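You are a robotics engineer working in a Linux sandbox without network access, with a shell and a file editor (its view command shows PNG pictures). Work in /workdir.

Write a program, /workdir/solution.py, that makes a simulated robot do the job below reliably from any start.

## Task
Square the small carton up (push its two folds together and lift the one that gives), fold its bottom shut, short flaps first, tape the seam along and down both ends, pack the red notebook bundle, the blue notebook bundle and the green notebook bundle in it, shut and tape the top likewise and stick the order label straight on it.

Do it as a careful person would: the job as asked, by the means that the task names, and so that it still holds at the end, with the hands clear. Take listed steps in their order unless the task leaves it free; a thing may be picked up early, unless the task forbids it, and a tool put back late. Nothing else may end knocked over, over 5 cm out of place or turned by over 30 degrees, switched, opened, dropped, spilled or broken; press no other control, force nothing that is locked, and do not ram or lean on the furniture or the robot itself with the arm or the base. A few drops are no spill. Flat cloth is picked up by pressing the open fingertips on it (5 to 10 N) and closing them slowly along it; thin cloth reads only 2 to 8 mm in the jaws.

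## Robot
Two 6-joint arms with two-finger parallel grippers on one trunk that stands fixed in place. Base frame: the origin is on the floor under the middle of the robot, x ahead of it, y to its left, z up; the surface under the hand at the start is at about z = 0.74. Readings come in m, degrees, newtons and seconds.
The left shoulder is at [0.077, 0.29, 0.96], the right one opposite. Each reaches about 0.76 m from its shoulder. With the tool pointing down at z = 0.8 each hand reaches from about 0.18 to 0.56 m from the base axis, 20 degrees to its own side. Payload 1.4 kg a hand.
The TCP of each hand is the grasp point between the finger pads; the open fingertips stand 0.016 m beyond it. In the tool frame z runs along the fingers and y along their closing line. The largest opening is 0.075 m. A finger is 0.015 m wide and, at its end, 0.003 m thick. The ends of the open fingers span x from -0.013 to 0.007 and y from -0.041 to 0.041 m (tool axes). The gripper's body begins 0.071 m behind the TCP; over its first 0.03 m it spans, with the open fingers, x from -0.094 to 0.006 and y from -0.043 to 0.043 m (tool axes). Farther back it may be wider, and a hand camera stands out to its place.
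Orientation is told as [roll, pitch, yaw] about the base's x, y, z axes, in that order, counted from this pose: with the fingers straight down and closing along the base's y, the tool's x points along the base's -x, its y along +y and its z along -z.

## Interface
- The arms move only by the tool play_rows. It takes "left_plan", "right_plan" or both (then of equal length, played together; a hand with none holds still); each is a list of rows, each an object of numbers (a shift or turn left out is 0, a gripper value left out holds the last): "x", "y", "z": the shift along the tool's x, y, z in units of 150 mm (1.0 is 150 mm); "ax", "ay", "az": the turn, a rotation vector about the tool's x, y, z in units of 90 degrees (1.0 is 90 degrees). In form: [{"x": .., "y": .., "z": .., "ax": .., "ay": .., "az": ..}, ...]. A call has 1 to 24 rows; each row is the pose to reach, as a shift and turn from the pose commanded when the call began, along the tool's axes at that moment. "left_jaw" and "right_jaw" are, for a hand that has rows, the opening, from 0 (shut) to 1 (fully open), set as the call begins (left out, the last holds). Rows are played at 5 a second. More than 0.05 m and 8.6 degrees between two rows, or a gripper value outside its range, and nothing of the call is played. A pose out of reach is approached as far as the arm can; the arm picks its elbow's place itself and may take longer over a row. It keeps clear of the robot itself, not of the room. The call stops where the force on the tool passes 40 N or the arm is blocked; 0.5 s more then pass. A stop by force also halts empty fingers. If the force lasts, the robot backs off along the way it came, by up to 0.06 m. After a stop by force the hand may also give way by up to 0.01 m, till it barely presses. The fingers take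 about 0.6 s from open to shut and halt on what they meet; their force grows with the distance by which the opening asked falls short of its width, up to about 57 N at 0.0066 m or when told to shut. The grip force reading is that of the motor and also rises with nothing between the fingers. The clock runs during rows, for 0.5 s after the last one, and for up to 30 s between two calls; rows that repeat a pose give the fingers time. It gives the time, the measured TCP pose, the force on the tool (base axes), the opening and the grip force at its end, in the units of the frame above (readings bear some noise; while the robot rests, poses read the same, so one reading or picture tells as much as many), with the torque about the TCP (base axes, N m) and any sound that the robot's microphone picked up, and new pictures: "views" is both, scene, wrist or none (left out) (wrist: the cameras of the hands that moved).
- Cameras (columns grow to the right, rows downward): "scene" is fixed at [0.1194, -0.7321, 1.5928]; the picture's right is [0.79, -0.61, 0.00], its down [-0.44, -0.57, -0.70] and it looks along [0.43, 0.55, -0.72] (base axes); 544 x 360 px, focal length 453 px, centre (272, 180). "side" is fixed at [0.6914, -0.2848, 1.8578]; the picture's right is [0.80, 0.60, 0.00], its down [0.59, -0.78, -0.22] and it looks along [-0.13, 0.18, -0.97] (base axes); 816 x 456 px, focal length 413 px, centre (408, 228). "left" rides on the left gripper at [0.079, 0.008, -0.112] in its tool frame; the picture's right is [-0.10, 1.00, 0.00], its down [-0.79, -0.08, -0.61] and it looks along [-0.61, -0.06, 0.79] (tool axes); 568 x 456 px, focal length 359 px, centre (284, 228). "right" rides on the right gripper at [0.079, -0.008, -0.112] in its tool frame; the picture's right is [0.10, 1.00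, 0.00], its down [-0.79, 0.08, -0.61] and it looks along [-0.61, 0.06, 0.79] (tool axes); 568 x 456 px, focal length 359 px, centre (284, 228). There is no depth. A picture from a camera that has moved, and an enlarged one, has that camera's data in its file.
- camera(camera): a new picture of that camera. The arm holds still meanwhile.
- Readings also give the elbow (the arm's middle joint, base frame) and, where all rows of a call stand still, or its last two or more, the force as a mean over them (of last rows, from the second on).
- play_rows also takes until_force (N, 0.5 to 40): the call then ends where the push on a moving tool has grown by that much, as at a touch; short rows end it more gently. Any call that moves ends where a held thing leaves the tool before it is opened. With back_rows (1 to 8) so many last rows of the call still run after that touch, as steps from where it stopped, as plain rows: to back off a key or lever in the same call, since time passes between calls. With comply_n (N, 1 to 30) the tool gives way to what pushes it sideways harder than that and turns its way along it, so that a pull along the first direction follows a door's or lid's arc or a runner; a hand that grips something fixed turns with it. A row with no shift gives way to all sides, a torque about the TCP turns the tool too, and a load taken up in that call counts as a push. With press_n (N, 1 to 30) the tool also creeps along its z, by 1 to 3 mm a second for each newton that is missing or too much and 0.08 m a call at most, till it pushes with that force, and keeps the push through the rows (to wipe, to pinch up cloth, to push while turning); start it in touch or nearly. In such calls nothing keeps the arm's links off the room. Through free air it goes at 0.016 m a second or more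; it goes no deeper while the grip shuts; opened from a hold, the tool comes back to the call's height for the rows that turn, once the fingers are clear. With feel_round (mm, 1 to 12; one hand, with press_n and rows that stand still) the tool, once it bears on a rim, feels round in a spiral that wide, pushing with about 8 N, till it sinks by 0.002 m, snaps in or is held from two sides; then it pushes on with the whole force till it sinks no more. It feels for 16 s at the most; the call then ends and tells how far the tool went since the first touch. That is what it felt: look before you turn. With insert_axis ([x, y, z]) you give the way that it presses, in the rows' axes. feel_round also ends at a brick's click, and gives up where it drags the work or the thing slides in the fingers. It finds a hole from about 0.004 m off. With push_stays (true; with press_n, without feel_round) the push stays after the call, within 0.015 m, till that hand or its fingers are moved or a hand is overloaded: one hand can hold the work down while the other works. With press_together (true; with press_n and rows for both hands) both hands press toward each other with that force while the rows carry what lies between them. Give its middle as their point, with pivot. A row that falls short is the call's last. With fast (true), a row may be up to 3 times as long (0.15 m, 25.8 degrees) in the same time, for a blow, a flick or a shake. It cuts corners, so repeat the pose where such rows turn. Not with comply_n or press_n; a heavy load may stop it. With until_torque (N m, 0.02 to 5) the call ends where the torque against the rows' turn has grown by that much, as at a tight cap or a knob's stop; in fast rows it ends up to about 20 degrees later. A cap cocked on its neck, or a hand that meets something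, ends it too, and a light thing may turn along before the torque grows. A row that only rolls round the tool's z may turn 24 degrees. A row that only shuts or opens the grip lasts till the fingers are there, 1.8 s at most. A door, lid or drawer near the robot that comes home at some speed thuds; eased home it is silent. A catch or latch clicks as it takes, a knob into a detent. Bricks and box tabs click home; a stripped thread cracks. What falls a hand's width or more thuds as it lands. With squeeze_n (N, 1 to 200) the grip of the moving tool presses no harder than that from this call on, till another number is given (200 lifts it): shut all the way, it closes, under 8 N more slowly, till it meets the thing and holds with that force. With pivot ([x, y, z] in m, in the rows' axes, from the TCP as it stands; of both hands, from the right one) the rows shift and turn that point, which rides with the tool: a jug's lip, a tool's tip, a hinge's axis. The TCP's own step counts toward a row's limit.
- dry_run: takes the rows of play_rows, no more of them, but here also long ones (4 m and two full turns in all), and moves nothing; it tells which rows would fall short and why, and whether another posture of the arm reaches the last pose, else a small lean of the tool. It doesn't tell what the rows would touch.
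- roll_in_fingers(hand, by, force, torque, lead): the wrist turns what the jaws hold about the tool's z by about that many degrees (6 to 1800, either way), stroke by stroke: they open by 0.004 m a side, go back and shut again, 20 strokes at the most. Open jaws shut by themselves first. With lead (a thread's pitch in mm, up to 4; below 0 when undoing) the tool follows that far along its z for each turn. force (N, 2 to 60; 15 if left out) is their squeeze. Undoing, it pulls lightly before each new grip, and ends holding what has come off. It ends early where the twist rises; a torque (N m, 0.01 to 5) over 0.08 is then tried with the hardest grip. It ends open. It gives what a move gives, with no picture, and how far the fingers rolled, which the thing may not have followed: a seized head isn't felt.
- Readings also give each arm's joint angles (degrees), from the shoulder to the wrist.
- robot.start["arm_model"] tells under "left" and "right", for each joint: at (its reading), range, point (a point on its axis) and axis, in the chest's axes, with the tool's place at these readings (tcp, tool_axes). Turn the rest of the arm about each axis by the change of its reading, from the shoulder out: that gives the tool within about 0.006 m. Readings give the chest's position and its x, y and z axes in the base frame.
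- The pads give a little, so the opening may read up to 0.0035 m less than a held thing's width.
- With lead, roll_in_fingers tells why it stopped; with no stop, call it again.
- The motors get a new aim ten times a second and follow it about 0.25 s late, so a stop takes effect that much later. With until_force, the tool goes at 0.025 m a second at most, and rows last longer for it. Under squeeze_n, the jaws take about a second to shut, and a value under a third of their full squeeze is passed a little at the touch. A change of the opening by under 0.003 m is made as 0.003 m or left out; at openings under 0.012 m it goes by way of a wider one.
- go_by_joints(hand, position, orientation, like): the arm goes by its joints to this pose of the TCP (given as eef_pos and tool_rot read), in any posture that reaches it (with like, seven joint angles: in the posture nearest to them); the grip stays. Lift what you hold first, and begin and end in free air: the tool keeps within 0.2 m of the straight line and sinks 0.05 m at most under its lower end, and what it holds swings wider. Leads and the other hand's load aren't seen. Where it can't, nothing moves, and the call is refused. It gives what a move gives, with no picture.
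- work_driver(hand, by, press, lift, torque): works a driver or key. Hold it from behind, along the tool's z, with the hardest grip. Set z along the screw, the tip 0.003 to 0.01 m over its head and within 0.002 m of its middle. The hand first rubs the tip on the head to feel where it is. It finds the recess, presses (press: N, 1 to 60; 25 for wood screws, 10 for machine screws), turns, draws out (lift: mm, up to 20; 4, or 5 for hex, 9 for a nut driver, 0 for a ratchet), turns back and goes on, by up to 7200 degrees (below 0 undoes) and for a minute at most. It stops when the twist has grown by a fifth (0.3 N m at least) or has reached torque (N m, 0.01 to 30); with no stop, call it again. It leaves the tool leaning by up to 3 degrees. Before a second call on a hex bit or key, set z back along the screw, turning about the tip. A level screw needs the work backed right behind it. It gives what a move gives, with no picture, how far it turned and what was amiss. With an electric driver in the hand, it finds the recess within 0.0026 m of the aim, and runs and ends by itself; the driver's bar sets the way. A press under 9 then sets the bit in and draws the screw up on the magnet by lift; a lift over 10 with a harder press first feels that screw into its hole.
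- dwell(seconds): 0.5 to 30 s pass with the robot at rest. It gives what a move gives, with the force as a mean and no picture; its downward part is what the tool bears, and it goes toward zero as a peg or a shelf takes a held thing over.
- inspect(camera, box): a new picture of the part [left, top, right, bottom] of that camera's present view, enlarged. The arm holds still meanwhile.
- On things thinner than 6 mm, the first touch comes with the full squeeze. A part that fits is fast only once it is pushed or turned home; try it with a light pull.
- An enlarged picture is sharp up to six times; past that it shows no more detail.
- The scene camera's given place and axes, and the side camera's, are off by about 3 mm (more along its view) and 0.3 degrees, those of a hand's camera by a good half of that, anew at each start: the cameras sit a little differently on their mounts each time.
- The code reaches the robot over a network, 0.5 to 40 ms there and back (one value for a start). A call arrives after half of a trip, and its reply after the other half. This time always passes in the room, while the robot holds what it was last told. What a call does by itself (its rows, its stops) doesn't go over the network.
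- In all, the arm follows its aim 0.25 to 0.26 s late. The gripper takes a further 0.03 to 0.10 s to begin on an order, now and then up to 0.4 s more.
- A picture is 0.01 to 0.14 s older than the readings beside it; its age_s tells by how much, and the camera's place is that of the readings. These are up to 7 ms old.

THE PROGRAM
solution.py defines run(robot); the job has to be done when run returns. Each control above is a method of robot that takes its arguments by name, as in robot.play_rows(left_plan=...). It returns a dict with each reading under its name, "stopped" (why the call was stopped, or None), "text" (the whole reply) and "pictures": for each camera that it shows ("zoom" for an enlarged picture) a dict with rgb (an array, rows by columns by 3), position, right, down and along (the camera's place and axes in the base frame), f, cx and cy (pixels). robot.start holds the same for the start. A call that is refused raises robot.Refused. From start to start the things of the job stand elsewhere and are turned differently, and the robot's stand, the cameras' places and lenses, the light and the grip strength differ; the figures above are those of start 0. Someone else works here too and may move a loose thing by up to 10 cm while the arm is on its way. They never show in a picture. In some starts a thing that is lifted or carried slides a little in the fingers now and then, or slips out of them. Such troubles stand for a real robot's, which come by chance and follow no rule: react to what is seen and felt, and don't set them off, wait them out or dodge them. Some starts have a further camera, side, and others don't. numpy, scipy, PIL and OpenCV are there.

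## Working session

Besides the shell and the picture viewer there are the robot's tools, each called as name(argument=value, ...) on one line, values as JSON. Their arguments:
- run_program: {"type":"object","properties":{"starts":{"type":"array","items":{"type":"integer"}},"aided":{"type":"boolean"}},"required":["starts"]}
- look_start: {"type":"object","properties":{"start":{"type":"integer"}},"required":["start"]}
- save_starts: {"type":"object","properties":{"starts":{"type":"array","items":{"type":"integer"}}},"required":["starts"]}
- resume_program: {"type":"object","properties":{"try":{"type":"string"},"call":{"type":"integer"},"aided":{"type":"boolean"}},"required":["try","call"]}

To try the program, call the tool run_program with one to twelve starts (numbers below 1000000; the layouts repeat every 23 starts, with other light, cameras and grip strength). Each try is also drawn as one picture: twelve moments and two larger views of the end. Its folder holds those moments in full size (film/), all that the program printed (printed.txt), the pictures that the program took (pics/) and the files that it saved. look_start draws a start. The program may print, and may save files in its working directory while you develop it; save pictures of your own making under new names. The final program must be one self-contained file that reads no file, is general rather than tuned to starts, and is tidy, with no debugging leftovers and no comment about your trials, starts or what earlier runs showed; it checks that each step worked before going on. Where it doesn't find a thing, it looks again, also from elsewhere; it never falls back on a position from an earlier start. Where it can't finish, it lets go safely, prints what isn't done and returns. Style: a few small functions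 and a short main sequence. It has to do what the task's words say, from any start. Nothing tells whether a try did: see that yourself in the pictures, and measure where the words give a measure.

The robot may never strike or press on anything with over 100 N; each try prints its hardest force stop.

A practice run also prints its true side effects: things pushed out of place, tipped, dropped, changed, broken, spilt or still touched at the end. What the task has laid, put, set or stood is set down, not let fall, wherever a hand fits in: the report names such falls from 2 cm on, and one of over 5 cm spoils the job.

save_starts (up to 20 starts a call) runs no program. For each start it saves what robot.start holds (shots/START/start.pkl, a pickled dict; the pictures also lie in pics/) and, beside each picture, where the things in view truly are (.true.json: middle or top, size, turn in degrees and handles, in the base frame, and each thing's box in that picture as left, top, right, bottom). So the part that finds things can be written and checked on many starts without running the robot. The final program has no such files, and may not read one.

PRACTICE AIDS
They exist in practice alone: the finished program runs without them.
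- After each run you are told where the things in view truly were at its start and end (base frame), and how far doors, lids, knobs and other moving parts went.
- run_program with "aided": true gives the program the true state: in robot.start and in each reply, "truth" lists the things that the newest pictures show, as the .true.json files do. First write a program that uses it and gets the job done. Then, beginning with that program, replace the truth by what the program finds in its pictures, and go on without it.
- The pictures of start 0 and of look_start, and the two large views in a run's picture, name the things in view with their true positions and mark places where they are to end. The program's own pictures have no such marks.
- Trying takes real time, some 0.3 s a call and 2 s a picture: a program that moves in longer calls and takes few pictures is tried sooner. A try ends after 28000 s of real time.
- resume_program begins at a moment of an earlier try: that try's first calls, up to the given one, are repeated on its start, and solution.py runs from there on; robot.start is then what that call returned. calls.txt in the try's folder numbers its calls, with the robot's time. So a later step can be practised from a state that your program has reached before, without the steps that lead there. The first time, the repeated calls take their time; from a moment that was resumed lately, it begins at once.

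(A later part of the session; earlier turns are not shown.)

```bash
cd /workdir && wc -l src/*.py && cat src/1_core.py
```

```text
  355 src/1_core.py
   53 src/2_shapes.py
  207 src/3_vision.py
  164 src/4_find.py
  154 src/5_stage.py
  270 src/6_carton.py
   93 src/7_shut.py
  119 src/8_tape.py
  118 src/9_pack.py
 1533 total
"""Makes up a small carton, packs three notebook bundles in it, tapes it shut and labels it.

Lengths are in metres, angles in degrees and forces in newtons.
"""
import re
from collections import namedtuple
from contextlib import suppress
from functools import partial
from itertools import product

import cv2
import numpy as np
from scipy import ndimage
from scipy.optimize import least_squares, lsq_linear
from scipy.spatial.transform import Rotation

X, Y, Z = np.eye(3)
ZERO = np.zeros(3)
SIDE = {"left": 1, "right": -1}
TABLE = 0.74
FINGERTIP = 0.014 * Z
WIDE = 0.075


class Failed(Exception):
    """A step did not work."""


class Slipped(Failed):
    """What a hand carried has left its fingers."""


# ---------------------------------------------------------------- geometry

def sin(angle):
    return np.sin(np.radians(angle))


def cos(angle):
    return np.cos(np.radians(angle))


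def norm(v):
    return np.linalg.norm(v, axis=-1)


def unit(v):
    return np.asarray(v, float) / norm(v)


def heading(v):
    return np.degrees(np.arctan2(v[1], v[0]))


def wrap(angle, period=360):
    return (angle + period / 2) % period - period / 2


def rot(axis, angle):
    return cv2.Rodrigues(np.radians(angle) * axis)[0]


def rotvec(R):
    return Rotation.from_matrix(R).as_rotvec(degrees=True)


def axes(z, x):
    """Axes with the given z, and x as near to the given one as can be."""
    y = unit(np.cross(z, x))
    return np.column_stack([np.cross(y, unit(z)), y, unit(z)])


def pointing(roll=0.0, pitch=0.0, yaw=0.0):
    """The axes of a tool that is turned from straight down about x, then y, then z."""
    return rot(Z, yaw) @ rot(Y, pitch) @ rot(X, roll) @ np.diag([-1.0, 1.0, -1.0])


class Pose(namedtuple("Pose", "p R push", defaults=(np.eye(3), ZERO))):
    """A place and its axes; as a hand's aim, also the force that the hand is to exert there."""

    def __matmul__(self, other):
        return Pose(self.at(other.p), self.R @ other.R, self.R @ other.push)

    def at(self, points):
        return self.p + np.asarray(points) @ self.R.T

    def local(self, points):
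        return (np.asarray(points) - self.p) @ self.R

    def inverse(self):
        return Pose(self.local(ZERO), self.R.T)

    def shifted(self, by):
        return self._replace(p=self.p + np.asarray(by))

    def pushing(self, force):
        return self._replace(push=np.asarray(force, float))

    def toward(self, other, t):
        return Pose(self.p + t * (other.p - self.p), self.R @ rot(rotvec(self.R.T @ other.R), t),
                    self.push + t * (other.push - self.push))

    def steps_to(self, other, length, angle):
        return max(norm(other.p - self.p) / length, norm(rotvec(self.R.T @ other.R)) / angle)

    @property
    def yaw(self):
        return heading(self.R[:, 0])


def on_table(x, y, yaw, height=0.0):
    return Pose(np.array([x, y, TABLE + height]), rot(Z, yaw))


def block(*spans):
    """The corners of a block that spans these x, y and z."""
    return np.array(list(product(*spans)), float)


def outline(corners):
    """The corners of a piece, and points on the lines between them."""
    return (corners[:, None] + 2 * corners).reshape(-1, 3) / 3


def outside(points, corners):
    """How far points lie outside a block (below zero inside it)."""
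    over = np.maximum(corners.min(0) - points, points - corners.max(0))
    return norm(np.maximum(over, 0)) + np.minimum(over.max(-1), 0)


# ---------------------------------------------------------------- arms

class Arm:
    """One arm: its kinematics, the errors of its joints and what it has last been told.

    Aims are those of its working point: the fingertip, or a point of the thing that it holds.
    """
    STIFFNESS = np.radians([50, 70, 70, 12, 9, 9])
    FRICTION_LAG = np.array([0.35, 0.55, 0.52, 0.65, 0.47, 0.37])
    PLAY = np.array([0.08, 0.08, 0.08, 0.2, 0.3, 0.3])
    JOINTS = [0, 1, 3, 4, 5, 6]
    STRAIGHT_ELBOW = 21
    USUAL = np.array([21, 36, 99, 45, 90, 21])

    def __init__(self, name, start):
        model, chest = start["arm_model"][name], np.array(start["chest position"])
        self.name = name
        self.rest, self.limits, points, hinges = (np.array(model[key], float)[self.JOINTS]
                                                  for key in ("at", "range", "point", "axis"))
        self.limits[2, 0] = self.STRAIGHT_ELBOW
        self.points, self.hinges = points + chest, hinges / norm(hinges)[:, None]
        self.rest_tool = Pose(model["tcp"] + chest, axes(model["tool_axes"][2], model["tool_axes"][0]))
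        self.error, self.shift, self.camera_shift, self.lag = np.zeros(6), ZERO, ZERO, np.zeros(6)
        self.point, self.weight, self.weight_at, self.aim = FINGERTIP, 0.0, ZERO, self.rest_tool
        self.read(start)
        self.rebase()

    def chain(self, q):
        """The tool's pose, and each joint's point and axis, at these joint angles."""
        link, points, hinges = Pose(self.shift), [], []
        for point, hinge, angle in zip(self.points, self.hinges, q - self.rest):
            points.append(link.at(point))
            hinges.append(link.R @ hinge)
            turn = link.R @ rot(hinge, angle)
            link = Pose(points[-1] - turn @ point, turn)
        return link @ self.rest_tool, np.array(points), np.array(hinges)

    def tool(self, q):
        return self.chain(q)[0]

    def working(self, q):
        return self.tool(q) @ Pose(self.point)

    def solve(self, aim, q, point=None, margin=3.0):
        """Joint angles near q that reach the aim; at a joint's limit its place counts before its axes."""
        low, high = self.limits.T + self.error + [[margin], [-margin]]
        weight = 0.2
        for _ in range(50):
            if np.any((q < low + 0.01) | (q > high - 0.01)):
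                weight = 0.03
            tool, points, hinges = self.chain(q)
            place = tool.at(self.point if point is None else point)
            miss = np.r_[aim.p - place, weight * np.radians(rotvec(aim.R @ tool.R.T))]
            jacobian = np.vstack([np.cross(hinges, place - points).T, weight * hinges.T])
            step = lsq_linear(np.vstack([jacobian, 0.017 * np.eye(6)]), np.degrees(np.r_[miss, np.zeros(6)]),
                              (low - q, high - q), method="bvls").x
            if abs(step).max() < 0.02:
                break
            q = q + step * min(1, 12 / abs(step).max())
        return q

    def posture(self, aim):
        """Joint angles for an aim, wherever the arm is now."""
        base = heading(aim.p - self.points[0]) * self.hinges[0, 2]
        tries = [self.solve(aim, np.array([base, 20, 95, 30, 90, roll])) for roll in (0, -80, 80)]
        return min(tries, key=lambda q: round(self.working(q).steps_to(aim, 0.002, 2)))

    def strain(self, aim):
        """How far an aim is out of reach, in millimetres or degrees."""
        return self.working(self.posture(aim)).steps_to(aim, 0.001, 1)

    def read(self, reply):
        self.reading = Pose(np.array(reply[self.name + "_eef_pos"]), pointing(*reply[self.name + "_tool_rot"]))
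        self.motors = np.array(reply[self.name + "_joint angles"])[self.JOINTS]
        self.q = self.motors + self.error + self.flex(self.motors, self.aim.push)
        self.width = reply[self.name + "_width"]
        self.force = np.array(reply[self.name + "_force"])

    def rebase(self):
        """After a stop, the robot counts rows from about where the hand is."""
        self.told, self.aim_q, self.aim = self.reading.shifted(self.shift), self.q, self.now
        self.told_q, self.trim, self.adrift = self.motors, np.zeros(6), True

    def anchor(self):
        """After a move through free air, what the hand is off its aim shows where rows truly count from."""
        self.told, self.adrift = self.tool(self.q) @ self.tool(self.aim_q).inverse() @ self.told, False
        self.told_q = self.solve(self.told, self.told_q, ZERO, margin=-5)

    def correct(self, error, miss, camera_shift):
        """Takes on the errors of the joints, of the tool's place over the table and of the camera's mount."""
        self.q, self.aim_q = self.q + error - self.error, self.aim_q + error - self.error
        self.shift = miss + self.tool(self.USUAL).p - self.tool(self.USUAL + error + self.flex(self.USUAL, ZERO)).p
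        self.error, self.camera_shift = error, camera_shift
        self.told, self.aim = self.tool(self.told_q), self.working(self.aim_q)

    @property
    def now(self):
        return self.working(self.q)

    def carry(self, point=FINGERTIP, weight=0.0, weight_at=ZERO):
        """Says what the hand holds, in the tool's axes; without arguments, nothing."""
        self.point, self.weight, self.weight_at, self.trim = point, weight, weight_at, np.zeros(6)
        self.aim = self.working(self.aim_q)

    def lead(self, q, push, own_weight=0.0):
        """How far ahead of q the soft joints have to be told, to bear their load and to push."""
        tool, points, hinges = self.chain(q)
        loads = ((self.point, push), (self.weight_at, self.weight * Z), ((-0.03, 0, -0.1), own_weight * Z))
        return sum(np.cross(hinges, tool.at(at) - points) @ force for at, force in loads) / self.STIFFNESS

    def flex(self, q, push):
        """How far the gears give beyond what the motors read, by bending and by their play."""
        lead = self.lead(q, push, own_weight=7.0)
        return -0.05 * lead - self.PLAY * np.tanh(3 * lead * self.STIFFNESS)

    def orders(self, aims):
        """For each aim: itself, its joint angles, the lag by friction and the joint angles to ask for."""
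        q, lag = self.aim_q, self.lag
        for aim in aims:
            before, q = q, self.solve(aim, q)
            if self.working(q).steps_to(aim, 0.008, 45) > 1:
                raise Failed(f"the {self.name} hand cannot reach {aim.p.round(2)}")
            lag = np.clip(lag + 4 * (q - before), -self.FRICTION_LAG, self.FRICTION_LAG)
            asked = q - self.error - self.flex(q, aim.push) + lag + self.trim + self.lead(q, aim.push)
            yield aim, q, lag, np.clip(asked, self.limits[:, 0] + 1.5, self.limits[:, 1] - 1.5)

    def row(self, asked):
        change = self.told.inverse() @ self.tool(asked)
        values = np.r_[change.p / 0.15, rotvec(change.R) / 90]
        return dict(zip(("x", "y", "z", "ax", "ay", "az"), values.tolist()))


class Hands:
    """Moves the two arms."""

    def __init__(self, robot):
        self.robot = robot
        self.left, self.right = Arm("left", robot.start), Arm("right", robot.start)
        self.heard = ""

    def __getitem__(self, name):
        return getattr(self, name)

    def go(self, left=None, right=None, step=0.03, wait=0, left_jaw=None, right_jaw=None, **options):
        """Moves through an aim or a list of aims a hand; jaws are openings. False if it was stopped."""
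        ways = {arm: [arm.aim] + ([way] if isinstance(way, Pose) else list(way))
                for arm, way in ((self.left, left), (self.right, right)) if way is not None}
        aims = {arm: [] for arm in ways}
        for k in range(1, min(map(len, ways.values()))):
            count = int(max(max(way[k - 1].steps_to(way[k], step, 7), norm(way[k].push - way[k - 1].push) / 2.5)
                            for way in ways.values()) * 0.999) + 1
            for arm, way in ways.items():
                aims[arm] += [way[k - 1].toward(way[k], (i + 1) / count) for i in range(count)]
        jaws = {"left_jaw": left_jaw, "right_jaw": right_jaw}
        options.update({key: float(width / WIDE) for key, width in jaws.items() if width is not None})
        orders = {arm: list(arm.orders(way + way[-1:] * wait)) for arm, way in aims.items()}
        while all(orders.values()):
            orders = self.subdivide(orders)
            played = self.play({arm: rows[:24] for arm, rows in orders.items()}, options)
            if played is None:
                return False
            orders = {arm: rows[played:] for arm, rows in orders.items()}
        return True

    @staticmethod
    def subdivide(orders):
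        """Puts in more rows where the step between two is longer than the robot takes."""
        rows, last = {arm: [] for arm in orders}, {arm: arm.told_q for arm in orders}
        for together in zip(*orders.values()):
            count = int(max(arm.tool(last[arm]).steps_to(arm.tool(order[3]), 0.044, 7.7)
                            for arm, order in zip(orders, together))) + 1
            for arm, order in zip(orders, together):
                rows[arm] += [(*order[:3], q) for q in np.linspace(last[arm], order[3], count + 1)[1:]]
                last[arm] = order[3]
        return rows

    def play(self, orders, options):
        """Tells how many rows are done; nothing if the arms cannot go on."""
        plans = {arm.name + "_plan": [arm.row(order[3]) for order in rows] for arm, rows in orders.items()}
        reply = self.robot.play_rows(**plans, **options)
        self.heard += reply.get("heard") or ""
        for arm, rows in orders.items():
            arm.aim, arm.aim_q, arm.lag, arm.told_q = rows[-1]
            arm.told = arm.tool(arm.told_q)
        short = re.search(r"out of reach.*?rows? (\d+)", reply["text"])
        cut_short = reply["stopped"] or short
        for arm in (self.left, self.right):
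            arm.read(reply)
            if cut_short:
                arm.rebase()
        for arm in orders:
            if arm.weight and arm.width < 0.008:
                arm.carry()
                raise Slipped(f"something slipped out of the {arm.name} hand")
        if not cut_short:
            return len(rows)
        if "left the tool" in reply["text"]:
            return int(re.search(r"stopped in row (\d+)", reply["text"])[1]) - 1
        if short and "stopped in row" not in reply["text"]:
            return int(short[1])

    def both(self, pairs, **options):
        return self.go(*zip(*pairs), **options)

    def swing(self, name, aim, **options):
        """Goes to an aim through free air, each joint turning evenly."""
        arm = self[name]
        goal = arm.posture(aim)
        way = np.linspace(arm.aim_q, goal, int(abs(goal - arm.aim_q).max() / 5) + 2)[1:]
        arm.trim = np.zeros(6)
        if self.go(**{name: [arm.working(q) for q in way]}, **{"step": 0.04, **options}) and arm.adrift and len(way) > 2:
            arm.anchor()

    def grip(self, name, width, **options):
        """Sets the jaws where the hand is, and tells the opening that they come to."""
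        self.go(**{name: self[name].aim, name + "_jaw": width}, wait=3, **options)
        return self[name].width

    def settle(self, name):
        """In free air, takes out what the hand is still off its aim."""
        arm = self[name]
        for _ in range(3):
            if arm.now.steps_to(arm.working(arm.aim_q), 0.0015, 1.0) > 1:
                arm.trim = arm.trim + np.clip(0.8 * (arm.aim_q - arm.q), -3, 3)
                self.go(**{name: arm.aim})
```

```bash
cd /workdir && cat src/2_shapes.py src/3_vision.py
```

```text
# ---------------------------------------------------------------- shapes

FLAT_CARTON = [block((-0.1335, 0.1335), (-0.028, 0.188), (0, 0.0035)), block((-0.056, 0.056), (-0.1915, 0.1915), (0.002, 0.007)),
               block((-0.1335, 0.1335), (-0.188, 0.028), (0.006, 0.012)), block((-0.130, 0.130), (-0.188, 0.188), (0.003, 0.009))]
HALF_WIDTH, HALF_LENGTH, HALF_HEIGHT, FLAP = 0.0835, 0.1135, 0.056, 0.08
MOUTH = block((-0.076, 0.076), (-0.106, 0.106), (HALF_HEIGHT + FLAP - 0.006,))
ROBOT_STAND = block((-0.06, 0.18), (-0.42, 0.42), (0.82, 0.893))
BUNDLE_HEIGHT, LABEL_HEIGHT, GUN_HEIGHT = 0.093, 0.075, 0.029
BUNDLE = block((-0.0635, 0.0635), (-0.022, 0.022), (-BUNDLE_HEIGHT, 0))
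LABEL = block((-0.057, 0.057), (-0.038, 0.038), (0,))
FEEDER = block((-0.057, 0.086), (-0.06, 0.06), (-0.075, 0))
GUN_HANDLE = block((-0.29, -0.163), (0.0335, 0.0535), (-0.016, 0.016))
GUN_HUB, GUN_MIDDLE, GUN_ROLLER = np.array([(-0.103, 0.063, 0), (-0.125, 0.05, 0), (0.003, 0.009, 0)])
GUN_ROLL = GUN_HUB + [(0.054 * cos(a), 0.054 * sin(a), z) for a in range(0, 360, 20) for z in (-0.024, 0.024)]
GUN_NOSE = block((-0.06, 0.013), (-0.013, 0.035), (-0.029, 0.029))


def carton_plates(skew, upper, lower):
    """Walls and flaps about the carton's middle: x across it, y along the seam.

    upper: how far the front, left, back and right flaps are folded in; lower: those beneath.
    """
    posts = np.array([(a * HALF_WIDTH * cos(skew), b * HALF_LENGTH + a * HALF_WIDTH * sin(skew), 0)
                      for a, b in ((-1, -1), (-1, 1), (1, 1), (1, -1), (-1, -1))])
    plates = []
    for k, angle in enumerate(upper):
        edge = posts[k:k + 2]
        along = unit(edge[1] - edge[0])
        plates.append(np.vstack([edge + HALF_HEIGHT * Z, edge - HALF_HEIGHT * Z]))
        for up, fold in ((Z, angle), (-Z, lower)):
            hinge = edge + np.outer([0.005, -0.005], along) + up * (HALF_HEIGHT - 0.004 * (k % 2))
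            plates.append(np.vstack([hinge, hinge + FLAP * (cos(fold) * up + sin(fold) * np.cross(along, Z))]))
    return plates


def hand_parts(width):
    """The fingers, body and camera of a hand as convex pieces, in the tool's axes."""
    finger = np.vstack([block((-0.005, 0.005), (0, 0.003), (0.016,)), block((-0.02,), (0, 0.007), (-0.006,)),
                        block((-0.094, 0.007), (-0.002, 0.023), (-0.055, -0.071))]) + width / 2 * Y
    return [finger, finger * [1, -1, 1], block((-0.094, 0.006), (-0.046, 0.046), (-0.065, -0.105)),
            block((-0.076, -0.012), (-0.032, 0.032), (-0.105, -0.16)),
            block((0, 0.07), (-0.012, 0.012), (-0.118, -0.132)), block((0.066, 0.107), (-0.024, 0.024), (-0.103, -0.145))]


def arm_parts(arm, q, width):
    """The hand and the links of an arm as convex pieces, from the fingers to the shoulder."""
    tool, joints, hinges = arm.chain(q)
    links = [Pose(joints[k], axes(joints[k + 1] - joints[k], hinges[k])).at(
        block((-half, half), (-half, half), (-half, norm(joints[k + 1] - joints[k]) + half)))
        for k, half in ((4, 0.036), (3, 0.036), (2, 0.046), (1, 0.046))]
    return [tool.at(part) for part in hand_parts(width)] + links


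# ---------------------------------------------------------------- vision

Colour = namedtuple("Colour", "hue spread strength")
CARD, TAPE, GUN = Colour(55, 22, 0.15), Colour(55, 22, 0.47), Colour(32, 41, 0.42)
BUNDLE_COLOURS = {"red": Colour(-26, 14, 0.45), "blue": Colour(-114, 22, 0.33), "green": Colour(155, 25, 0.3)}


class View:
    """A picture: its camera, its lightness and tint, and where the robot is not in the way."""

    def __init__(self, picture, pose):
        self.pose, self.f, self.centre = pose, picture["f"], np.array([picture["cx"], picture["cy"]]) - 0.5
        logs = np.log(cv2.GaussianBlur(np.float32(picture["rgb"]), (0, 0), 0.9) + 4)
        self.light = logs.mean(2)
        self.tint = logs[..., 0] - logs[..., 1] + 1j * (logs[..., 1] - logs[..., 2])
        self.clear = np.ones(self.light.shape, bool)

    def pixels(self, points):
        local = self.pose.local(points)
        return self.centre + self.f * local[..., :2] / np.maximum(local[..., 2:], 0.01)

    def rays(self, pixels):
        """Directions of pixels, in the camera's axes."""
        return np.c_[(pixels - self.centre) / self.f, np.ones(len(pixels))]

    def ground(self, pixels, height):
        """Where the rays of pixels come to that height over the table."""
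        rays = self.rays(pixels) @ self.pose.R.T
        return self.pose.p + rays * (TABLE + height - self.pose.p[2]) / np.minimum(rays[:, 2:], -0.01)

    def sample(self, image, points):
        """An image's values at points in the room; not a number where they cannot be seen."""
        where = np.moveaxis(self.pixels(points)[..., ::-1], -1, 0)
        return ndimage.map_coordinates(np.where(self.clear, image, np.nan), where, order=1, cval=np.nan)

    def covered(self, parts):
        mask = np.zeros(self.light.shape, np.uint8)
        for part in parts:
            cv2.fillConvexPoly(mask, cv2.convexHull(np.int32(16 * self.pixels(part))), 1, shift=4)
        return mask

    def shows(self, colour):
        return (abs(self.tint) > colour.strength) & (abs(wrap(np.angle(self.tint, True) - colour.hue)) < colour.spread)

    def cast(self):
        """The tint that light grey things have in this camera."""
        tints, cast = self.tint[(self.light > np.median(self.light)) & (self.light < 5.42)], 0.11 + 0.06j
        for spread in (0.16, 0.1, 0.05):
            cast = tints[abs(tints - cast) < spread].mean()
        return cast


class Eyes:
    """Takes views with the cameras."""

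    def __init__(self, robot, hands):
        self.robot, self.hands = robot, hands
        self.fixed = {name: picture for name, picture in robot.start["pictures"].items() if name not in SIDE}
        self.turn = {name: np.eye(3) for name in self.fixed}
        self.cast = {name: View(picture, None).cast() for name, picture in robot.start["pictures"].items()}

    def view(self, name, picture):
        pose = Pose(np.array(picture["position"]), axes(picture["along"], picture["right"]))
        view = View(picture, pose)
        view.camera = name
        view.tint -= self.cast[name]
        if name in self.fixed:
            view.mount = pose
        else:
            arm = self.hands[name]
            view.mount = arm.reading.inverse() @ pose
            view.q = arm.q - arm.error
        self.place(view)
        parts = [part for arm in (self.hands.left, self.hands.right)
                 for part in arm_parts(arm, arm.q, arm.width)[:4 if arm.name == name else None]]
        ahead = [part for part in parts if view.pose.local(part)[:, 2].max() > 0.02]
        view.clear = cv2.dilate(view.covered(ahead), np.ones((19, 19))) == 0
        return view

    def place(self, view):
        """Works out where a view's camera truly was."""
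        if view.camera in self.fixed:
            view.pose = Pose(view.mount.p, self.turn[view.camera] @ view.mount.R)
        else:
            arm = self.hands[view.camera]
            view.pose = arm.tool(view.q + arm.error) @ view.mount.shifted(arm.camera_shift)

    def take(self, name):
        return self.view(name, self.robot.camera(camera=name)["pictures"][name])

    def enlarged(self, target, radius):
        """What the fixed cameras see round a point."""
        views = []
        for name, picture in self.fixed.items():
            whole = self.view(name, picture)
            middle, half = whole.pixels(target), whole.f * radius / norm(target - whole.pose.p)
            box = np.clip([middle - half, middle + half], 0, whole.light.shape[::-1]).astype(int)
            if (box[1] - box[0]).min() > max(half, 20):
                views.append(self.view(name, self.robot.inspect(camera=name, box=box.ravel().tolist())["pictures"]["zoom"]))
        return views

    def look(self, name, place, target, roll=0):
        """Takes a hand's camera to a place, turned to a target, and gives its view."""
        self.hands.swing(name, watching(self.hands[name], place, target, roll), **{name + "_jaw": 0})
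        return self.take(name)


def watching(arm, place, target, roll=0):
    """The aim at which the camera, at about that place, sees the target clear of the fingers."""
    line = unit(np.subtract(target, place))
    R = rot(line, roll) @ axes(line, arm.points[0] - target - 0.5 * Z) @ rot(Y, 24)
    return Pose(place + R @ [-0.079, 0, 0.126], R)


def climb(score, guesses, steps):
    """The best of the guesses, improved by ever smaller steps, and its score."""
    guesses, moves = np.array(guesses, float), np.diag(steps)[np.nonzero(steps)]
    moves = np.vstack([0 * moves[:1], moves, -moves])
    best, size = guesses[np.argmax(score(guesses))], 1.0
    while size > 0.03:
        scores = score(best + size * moves)
        best = best + size * moves[np.argmax(scores)]
        size /= 1 if np.argmax(scores) else 2
    return best, scores.max()


def fit_shape(views, masks, shape, guesses, steps):
    """The values with which the pieces shape(*values) cover the masks best, and how well they do (0 to 1)."""
    votes = [np.float32((2.0 * mask - 1) * view.clear) for view, mask in zip(views, masks)]

    def agreement(values):
        parts = shape(*values)
        return sum(vote[view.covered(parts).view(bool)].sum() for view, vote in zip(views, votes))

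    best = climb(lambda guesses: np.array([agreement(values) for values in guesses]), guesses, steps)[0]
    shared = either = 0
    for view, mask in zip(views, masks):
        inside = view.covered(shape(*best))
        near = cv2.dilate(inside, np.ones((41, 41)))
        shared += np.sum(view.clear & mask & (inside > 0))
        either += np.sum(view.clear & (mask & (near > 0) | (inside > 0)))
    return best, shared / (either + 100)


def across_rim(corners, widths):
    """Pairs of points inside and outside the rim of a level rectangle."""
    middle, half = corners.mean(0), np.ptp(corners, axis=0) / 2
    return np.array([[middle + half * (out + t * np.cross(Z, out)) + side * width * out for side in (-1, 1)]
                     for out in (X, Y, -X, -Y) for t in np.linspace(-0.8, 0.8, 6) for width in widths])


def contrast(view, image, pairs, places, height):
    """At each place (x, y, yaw), how well the first of each pair of points outshines the second (-1 to 1)."""
    flat = np.multiply.outer(np.exp(1j * np.radians(places[:, 2])), pairs @ [1, 1j, 0]) + (places @ [1, 1j, 0])[:, None, None]
    values = view.sample(image, np.stack([flat.real, flat.imag, np.full(flat.shape, TABLE + height)], -1))
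    return np.nan_to_num(np.tanh(3 * (values[..., 0] - values[..., 1]))).mean(1)


def blobs(view, mask, height):
    """The middles of a mask's patches, if they lie at that height and within reach."""
    stats, middles = cv2.connectedComponentsWithStats(np.uint8(ndimage.binary_erosion(mask & view.clear)))[2:]
    places = view.ground(middles[1:][stats[1:, 4] > 12], height)
    return places[(norm(places[:, :2]) < 1.05) & (places[:, 0] > 0.2), :2]


def card_outline(view):
    """Rays to where the largest piece of card in a view meets the bare table."""
    pieces = ndimage.label(ndimage.binary_closing(view.shows(CARD) & ~view.shows(TAPE), iterations=3))[0]
    card = pieces == 1 + np.argmax(np.bincount(pieces.ravel(), minlength=2)[1:])
    if card.sum() < 2000:
        return np.zeros((0, 3))
    table = (abs(view.tint) < 0.11) & (view.light > np.median(view.light[card]) - 0.25)
    other = ndimage.binary_opening(~card & ~table, iterations=3) | ~view.clear
    edge = card & ~ndimage.binary_erosion(card) & ndimage.binary_dilation(table, iterations=4)
    edge &= ~ndimage.binary_dilation(other, iterations=7, border_value=1)
    return view.rays(np.argwhere(edge)[::5, ::-1])


def calibrate(eyes, views, flat):
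    """Finds the errors of the joints and cameras by which all views of the flat carton agree."""
    outlines = [card_outline(view) for view in views]
    spread = np.r_[0.1, 0.1, 30, np.tile([1.2, 0.7, 0.7, 2.2, 2.2, 2.5] + [0.004] * 3 + [0.0015] * 3, 2), [0.3] * 3 * len(eyes.fixed)]

    def misses(scaled):
        values = scaled * spread
        for arm, own in zip((eyes.hands.left, eyes.hands.right), values[3:27].reshape(2, 12)):
            arm.correct(own[:6], own[6:9], own[9:])
        eyes.turn = {name: rot(turn, 1) for name, turn in zip(eyes.fixed, values[27:].reshape(-1, 3))}
        found = []
        for view, rays in zip(views, outlines):
            eyes.place(view)
            camera = on_table(*flat + values[:3]).inverse() @ view.pose
            rays = rays @ camera.R.T
            off = [(abs(camera.p + rays * (z - camera.p[2]) / rays[:, 2:] - plate.mean(0)) - np.ptp(plate, axis=0) / 2)[:, :2].max(1)
                   for plate in FLAT_CARTON for z in plate[:2, 2]]
            found.append(np.min(off, 0) * 900 * abs(rays[:, 2]) / norm(rays))
        return np.concatenate(found)

    scaled = np.zeros(len(spread))
    for softness in (12, 4, 1.5):
        def residuals(scaled):
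            miss = misses(scaled)
            return np.r_[0.2 * miss / (1 + (miss / softness) ** 2) ** 0.4, scaled]
        scaled = least_squares(residuals, scaled, max_nfev=12).x
    return flat + (scaled * spread)[:3], np.percentile(abs(misses(scaled)), (50, 80, 90))
```

```bash
cd /workdir && cat src/4_find.py src/5_stage.py
```

```text
# ---------------------------------------------------------------- finding things

SURE = 0.75


class Job:
    """The robot, and what is known of the table and the things on it."""

    def __init__(self, robot):
        self.hands = Hands(robot)
        self.eyes = Eyes(robot, self.hands)
        self.flat = self.carton = self.stance = self.gun = self.gun_home = self.label = None
        self.bundles, self.skew, self.views = {}, 0.0, []
        self.near_edge = self.left_edge = None

    @property
    def lid(self):
        """The middle of the standing carton's upper opening."""
        return self.carton.shifted((2 * HALF_HEIGHT + FLAP * cos(self.stance.lower)) * Z)


def from_shoulder(arm, target, turn, reach, height):
    """A place at that reach from the shoulder and height over the table, turned aside from the way to the target."""
    way = heading(target - arm.points[0]) + turn
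    return np.array([*arm.points[0][:2], TABLE]) + [reach * cos(way), reach * sin(way), height]


def look_down(job, name, target, turn=0, height=0.40):
    """A hand's view of a place on the table, from as steeply above as the arm can."""
    arm = job.hands[name]
    reach = np.clip(norm((target - arm.points[0])[:2]) - 0.17, 0.14, 0.34)
    return job.eyes.look(name, from_shoulder(arm, target, turn, reach, height), target)


def fit_flat(views):
    guesses = block(np.arange(0.3, 0.71, 0.05), np.arange(-0.5, 0.11, 0.05), range(-60, 61, 20))
    return fit_shape(views, [view.shows(CARD) & ~view.shows(TAPE) for view in views],
                     lambda *place: [on_table(*place).at(FLAT_CARTON[-1])], guesses, (0.02, 0.02, 8))


def fit_bundle(view, colour):
    """A bundle, by the coloured patch on its band and the gaps between its notebooks; and how sure that is."""
    hue = BUNDLE_COLOURS[colour]
    strength = (view.tint * np.exp(-1j * np.radians(hue.hue))).real
    patch = across_rim(block((0.0062, 0.0168), (-0.0165, 0.0165), (0,)), (0.001, 0.0025))
    gaps = np.array([[(x, y + beside, 0), (x, y, 0)] for x in np.outer((-1, 1), np.arange(0.026, 0.06, 0.003)).ravel()
                     for y in (-0.009, 0.009) for beside in (-0.009, 0.009)])
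    band = np.array([[(end * (0.021 - by), y, 0), (end * (0.021 + by), y, 0)]
                     for end in (-1, 1) for y in (-0.009, 0.009) for by in (0.0015, 0.004)])
    guesses = [(x - 0.0115 * cos(yaw), y - 0.0115 * sin(yaw), yaw)
               for x, y in blobs(view, view.shows(hue), BUNDLE_HEIGHT) for yaw in range(0, 360, 6)]

    def score(places):
        return sum(share * contrast(view, image, pairs, places, BUNDLE_HEIGHT)
                   for share, image, pairs in ((0.5, strength, patch), (0.3, view.light, gaps), (0.2, view.light, band)))

    return climb(score, guesses or [ZERO], (0.002, 0.002, 2))


def fit_label(view):
    """The label, as a light oblong on its dark feeder; and how sure that is."""
    rim = across_rim(LABEL, (0.001, 0.003, 0.007))
    rim = rim[rim[:, 0, 0] > -0.02]
    guesses = block(np.arange(0.35, 0.9, 0.008), np.arange(-0.3, 0.45, 0.008), range(-60, 61, 8))
    guesses = guesses[np.argsort(contrast(view, view.light, rim[2::3], guesses, LABEL_HEIGHT))[-300:]]
    return climb(lambda places: contrast(view, view.light, rim, places, LABEL_HEIGHT), guesses, (0.003, 0.003, 3))


def fit_gun(view):
    """The tape gun, by its handle and its roll; and how sure that is."""
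    def gun(*hub):
        return on_table(*hub, GUN_HEIGHT) @ Pose(-GUN_HUB)

    mask = view.shows(GUN)
    guesses = [(x, y, yaw) for x, y in blobs(view, ndimage.binary_erosion(mask, iterations=16), GUN_HEIGHT)
               for yaw in range(-120, 121, 15)]
    hub, sureness = fit_shape([view], [mask], lambda *hub: [gun(*hub).at(GUN_HANDLE), gun(*hub).at(GUN_ROLL)],
                              guesses or [ZERO], (0.008, 0.008, 4))
    return np.r_[gun(*hub).p[:2], hub[2]], sureness


def seek(job, name, fit, guess, height, what, middle=ZERO):
    """Looks where a thing should be, and round about, till a view that is turned to it shows it well."""
    target, seen = np.array([*guess[:2], TABLE + height]), None
    round_about = [target + 0.12 * rot(Z, angle) @ X for angle in (180, 0, 90, -90)]
    for turn in (0, 0, 15, -15, 0, 20, -20, 0):
        place, sureness = fit(look_down(job, name, target, turn))
        thing = on_table(*place, height)
        if sureness > SURE:
            seen = thing
            if norm(thing.at(middle) - target) < 0.06:
                break
        moved = sureness > 0.6 and norm(thing.at(middle) - target) > 0.03
        target = thing.at(middle) if moved else round_about.pop(0) if round_about else target
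    if seen is None:
        raise Failed(f"the {what} is not to be seen")
    return seen


def find_gun(job, guess):
    job.gun = seek(job, "right", fit_gun, guess, GUN_HEIGHT, "tape gun", GUN_MIDDLE)
    return job.gun


def find_label(job, guess):
    job.label = seek(job, "left", fit_label, guess, LABEL_HEIGHT, "order label")
    return job.label


def find_bundle(job, colour, guess):
    job.bundles[colour] = seek(job, "left", lambda view: fit_bundle(view, colour), guess, BUNDLE_HEIGHT, colour + " bundle")
    return job.bundles[colour]


def table_edge(views, normal, places, stretch):
    """The table's edge, as the longest straight change of colour square to that direction."""
    line = TABLE * Z + places[:, None, None] * normal + stretch[:, None] * (X + Y - normal)
    changes = []
    for view in views:
        images = (np.where(ndimage.binary_dilation(view.shows(CARD)), np.nan, view.light), view.light, view.tint.real, view.tint.imag)
        inner, outer = (np.array([view.sample(image, line + side * 0.004 * (X - Y)) for image in images]) for side in (1, -1))
        changes.append(np.tanh(8 * abs(inner - outer)[1:].sum(0)) + 0 * inner[0])
    changes = np.hstack(changes)
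    score = np.nansum(changes, 1) / (np.isfinite(changes).sum(1) + 30)
    return places[np.argmax(score)]


def circle_views(job, name, target):
    """Views of a target with the arm's joints in many different places."""
    stations = ((0, 0.20, 0.42, 0), (14, 0.30, 0.33, 60), (-18, 0.22, 0.44, 75), (-35, 0.33, 0.30, 20), (-30, 0.18, 0.30, -30),
                (-20, 0.32, 0.41, -70), (10, 0.17, 0.33, -75), (16, 0.28, 0.28, -25), (-5, 0.15, 0.27, 35), (-38, 0.26, 0.46, 0))
    return [job.eyes.look(name, from_shoulder(job.hands[name], target, -SIDE[name] * turn, reach, height), target, SIDE[name] * roll)
            for turn, reach, height, roll in stations]


def survey(job):
    """Finds the errors of the arms and cameras, the edges of the table and all the things on it."""
    eyes = job.eyes
    flat, sureness = fit_flat([eyes.view(name, picture) for name, picture in eyes.robot.start["pictures"].items()])
    middle = on_table(*flat).p
    rest(job, "left")
    views = circle_views(job, "right", middle)
    rest(job, "right")
    views += eyes.enlarged(middle, 0.25) + circle_views(job, "left", middle)
    flat, miss = calibrate(eyes, views, flat)
    job.flat = on_table(*flat)
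    views += [look_down(job, "left", np.array([x, y, TABLE + BUNDLE_HEIGHT]))
              for x, y in ((0.36, 0.02), (0.56, 0.05), (0.52, 0.27), (0.36, 0.27))]
    job.near_edge = table_edge(views, X, np.arange(0.19, 0.45, 0.002), np.arange(-0.6, 0.3, 0.01))
    job.left_edge = table_edge(views, Y, np.arange(0.24, 0.6, 0.002), np.arange(0.3, 0.8, 0.01))
    for colour in BUNDLE_COLOURS:
        place, sureness = max((fit_bundle(view, colour) for view in views[-4:]), key=lambda found: found[1])
        job.bundles[colour] = on_table(*place, BUNDLE_HEIGHT) if sureness > SURE else find_bundle(job, colour, place)
    place, sureness = max(map(fit_label, views[-4:]), key=lambda found: found[1])
    job.label = on_table(*place, LABEL_HEIGHT) if sureness > SURE else find_label(job, place)
    rest(job, "left")
    job.gun_home = find_gun(job, job.flat.p + [0.06, -0.38, 0])


def rest(job, name):
    """Takes a hand up and aside."""
    job.hands.swing(name, Pose(np.array([0.33, 0.22 if name == "left" else -0.45, 1.03]), pointing(0, -20)))


# ---------------------------------------------------------------- picking and placing

WORK_ROOM = 0.125


def clearance(job, points, ignore=None):
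    """How far points keep from the robot's stand and from the things beside the carton."""
    things = [(Pose(ZERO), ROBOT_STAND), (job.label, FEEDER), (job.gun, GUN_HANDLE), (job.gun, GUN_ROLL)]
    things += [(place, BUNDLE) for colour, place in job.bundles.items() if colour != ignore]
    return min(outside(place.local(points), corners).min() for place, corners in things)


def awkwardness(job, name, aim):
    """How far an aim is out of reach or too near to things, in millimetres or degrees."""
    arm = job.hands[name]
    points = np.vstack([outline(part) for part in arm_parts(arm, arm.posture(aim), 0)[:-2]])
    return int(arm.strain(aim) + 1000 * max(0, 0.02 - clearance(job, points)))


def pick(job, name, aim, width, opening, still_there):
    """Comes down on a thing and grips it. False, with the hand up again, if it has gone or is not in the jaws."""
    hands, above = job.hands, aim.shifted(0.12 * Z)
    hands.swing(name, above, **{name + "_jaw": opening})
    hands.go(**{name: aim.shifted(0.05 * Z)})
    hands.settle(name)
    if still_there(job.eyes.take(name)):
        hands.go(**{name: aim})
        if norm(hands[name].now.p - aim.p) < 0.013:
            hands.settle(name)
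            if abs(hands.grip(name, 0) - width) < 0.006:
                return True
            hands.grip(name, opening)
    log('missed', hands[name].width)
    hands.go(**{name: above})
    return False


def set_down(job, name, aim, opening):
    """Lowers what a hand holds till it stands, and lets go of it."""
    hands = job.hands
    hands.go(**{name: aim.shifted(0.012 * Z)})
    hands.settle(name)
    hands[name].carry()
    hands.go(**{name: aim.shifted(-0.002 * Z)}, step=0.005, wait=1)
    hands.grip(name, opening)
    hands.go(**{name: aim.shifted(0.12 * Z)})


def despite_slips(job, name, near, action):
    """Does an action with the thing near a place, and begins anew where the thing slips out of the fingers."""
    arm = job.hands[name]
    for _ in range(3):
        with suppress(Slipped):
            return action(near)
        log('slipped')
        near = arm.now.p
        job.hands.go(**{name: arm.aim.shifted(max(0, TABLE + 0.2 - near[2]) * Z)})
    raise Failed(f"things keep slipping out of the {name} hand")


def gun_grip(back=0.195, lean=20, turn=0):
    """The fingertips' aim on the gun's handle, that far back from its roller."""
    return Pose(np.array([-back, 0.0435, 0]), pointing(0, -lean) @ rot(Z, turn)) @ Pose(FINGERTIP + 0.003 * Z)


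def take_gun(job, near, grip):
    """Lifts the gun off the table."""
    def still_there(view):
        handle = job.gun.at([GUN_HANDLE.mean(0) + [x, 0, 0.016] for x in np.linspace(-0.045, 0.045, 20)])
        shown = view.sample(view.shows(GUN), handle)
        log('handle', np.sum(shown > 0.5), np.sum(shown < 0.5))
        return np.sum(shown < 0.5) < 5

    arm = job.hands.right
    for _ in range(4):
        near = find_gun(job, near).at(GUN_MIDDLE)
        if pick(job, "right", job.gun @ grip, 0.021, WIDE, still_there):
            arm.carry(weight=4.0, weight_at=FINGERTIP + grip.local(GUN_MIDDLE))
            return job.hands.go(right=arm.aim.shifted(0.035 * Z))
    raise Failed("the tape gun could not be gripped")


def move_gun(job, goal):
    def carry_over(near):
        take_gun(job, near, grip)
        job.hands.go(right=(goal @ grip).shifted(0.035 * Z))
        set_down(job, "right", goal @ grip, WIDE)
        job.gun = goal

    grip = min((gun_grip(*way) for way in ((0.195, 20), (0.195, 35), (0.22, 38), (0.25, 38))),
               key=lambda grip: max(8, *(job.hands.right.strain(gun @ grip) for gun in (job.gun, goal))))
    for _ in range(3):
        despite_slips(job, "right", job.gun.at(GUN_MIDDLE), carry_over)
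        if norm(find_gun(job, goal.at(GUN_MIDDLE)).at(GUN_HANDLE) - goal.at(GUN_HANDLE)).max() < 0.025:
            return
    raise Failed("the tape gun does not lie where it was put")


def gun_stand(job):
    """Where the gun is out of the way and can be gripped the way round that taping needs."""
    handle = np.array([max(0.28, job.near_edge - 0.04), -0.69, 0])
    yaw = heading(handle - job.hands.right.points[0]) + 78
    return on_table(*handle[:2], yaw, GUN_HEIGHT) @ Pose(-GUN_HANDLE.mean(0))


def bundle_grip(bundle, lean=10):
    return bundle @ Pose(np.array([-0.012, 0, -0.010]), pointing(0, -lean)) @ Pose(FINGERTIP)


def take_bundle(job, colour, near):
    """Grips a bundle across its top, the way round that suits the arm."""
    def still_there(view):
        place, sureness = fit_bundle(view, colour)
        log('there', bundle.local(on_table(*place, BUNDLE_HEIGHT).p), sureness)
        return sureness > 0.4 and norm(place[:2] - bundle.p[:2]) < 0.012

    arm = job.hands.left
    for _ in range(4):
        bundle = find_bundle(job, colour, near)
        aim = min((bundle_grip(bundle @ Pose(ZERO, rot(Z, turn))) for turn in (0, 180)),
                  key=lambda aim: arm.strain(aim) + 0.02 * abs(arm.posture(aim)[5]))
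        if pick(job, "left", aim, 0.0435, 0.07, still_there):
            return arm.carry(weight=3.5, weight_at=0.035 * Z)
        near = bundle.p
    raise Failed(f"the {colour} bundle could not be gripped")


def free_place(job, colour):
    """A place for a bundle that is out of the way and easy to reach."""
    def crowding(place):
        points, reach = place.at(outline(BUNDLE)), norm((place.p - job.hands.left.points[0])[:2])
        margins = (points[:, 0].min() - job.near_edge + 0.03, min(job.left_edge + 0.02, 0.44) - points[:, 1].max(),
                   points[:, 1].min() - WORK_ROOM + 0.02, 0.5 - reach, reach - 0.24, clearance(job, points, colour) - 0.015)
        return np.exp(-100 * np.array(margins)).sum()

    places = block(np.arange(0.3, 0.56, 0.015), np.arange(0.13, 0.4, 0.015), (0, -45, -85))
    return min((on_table(*place, BUNDLE_HEIGHT) for place in places), key=crowding)


def move_bundle(job, colour, near):
    take_bundle(job, colour, near)
    place = free_place(job, colour)
    job.hands.go(left=[job.hands.left.aim.shifted(0.12 * Z), bundle_grip(place).shifted(0.12 * Z)])
    set_down(job, "left", bundle_grip(place), 0.07)
    job.bundles[colour] = place


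def make_room(job):
    """Stands the bundles clear of where the carton is made up."""
    for colour in sorted(job.bundles, key=lambda colour: -job.bundles[colour].p[1]):
        if job.bundles[colour].at(BUNDLE)[:, 1].min() < WORK_ROOM:
            despite_slips(job, "left", job.bundles[colour].p, partial(move_bundle, job, colour))
```

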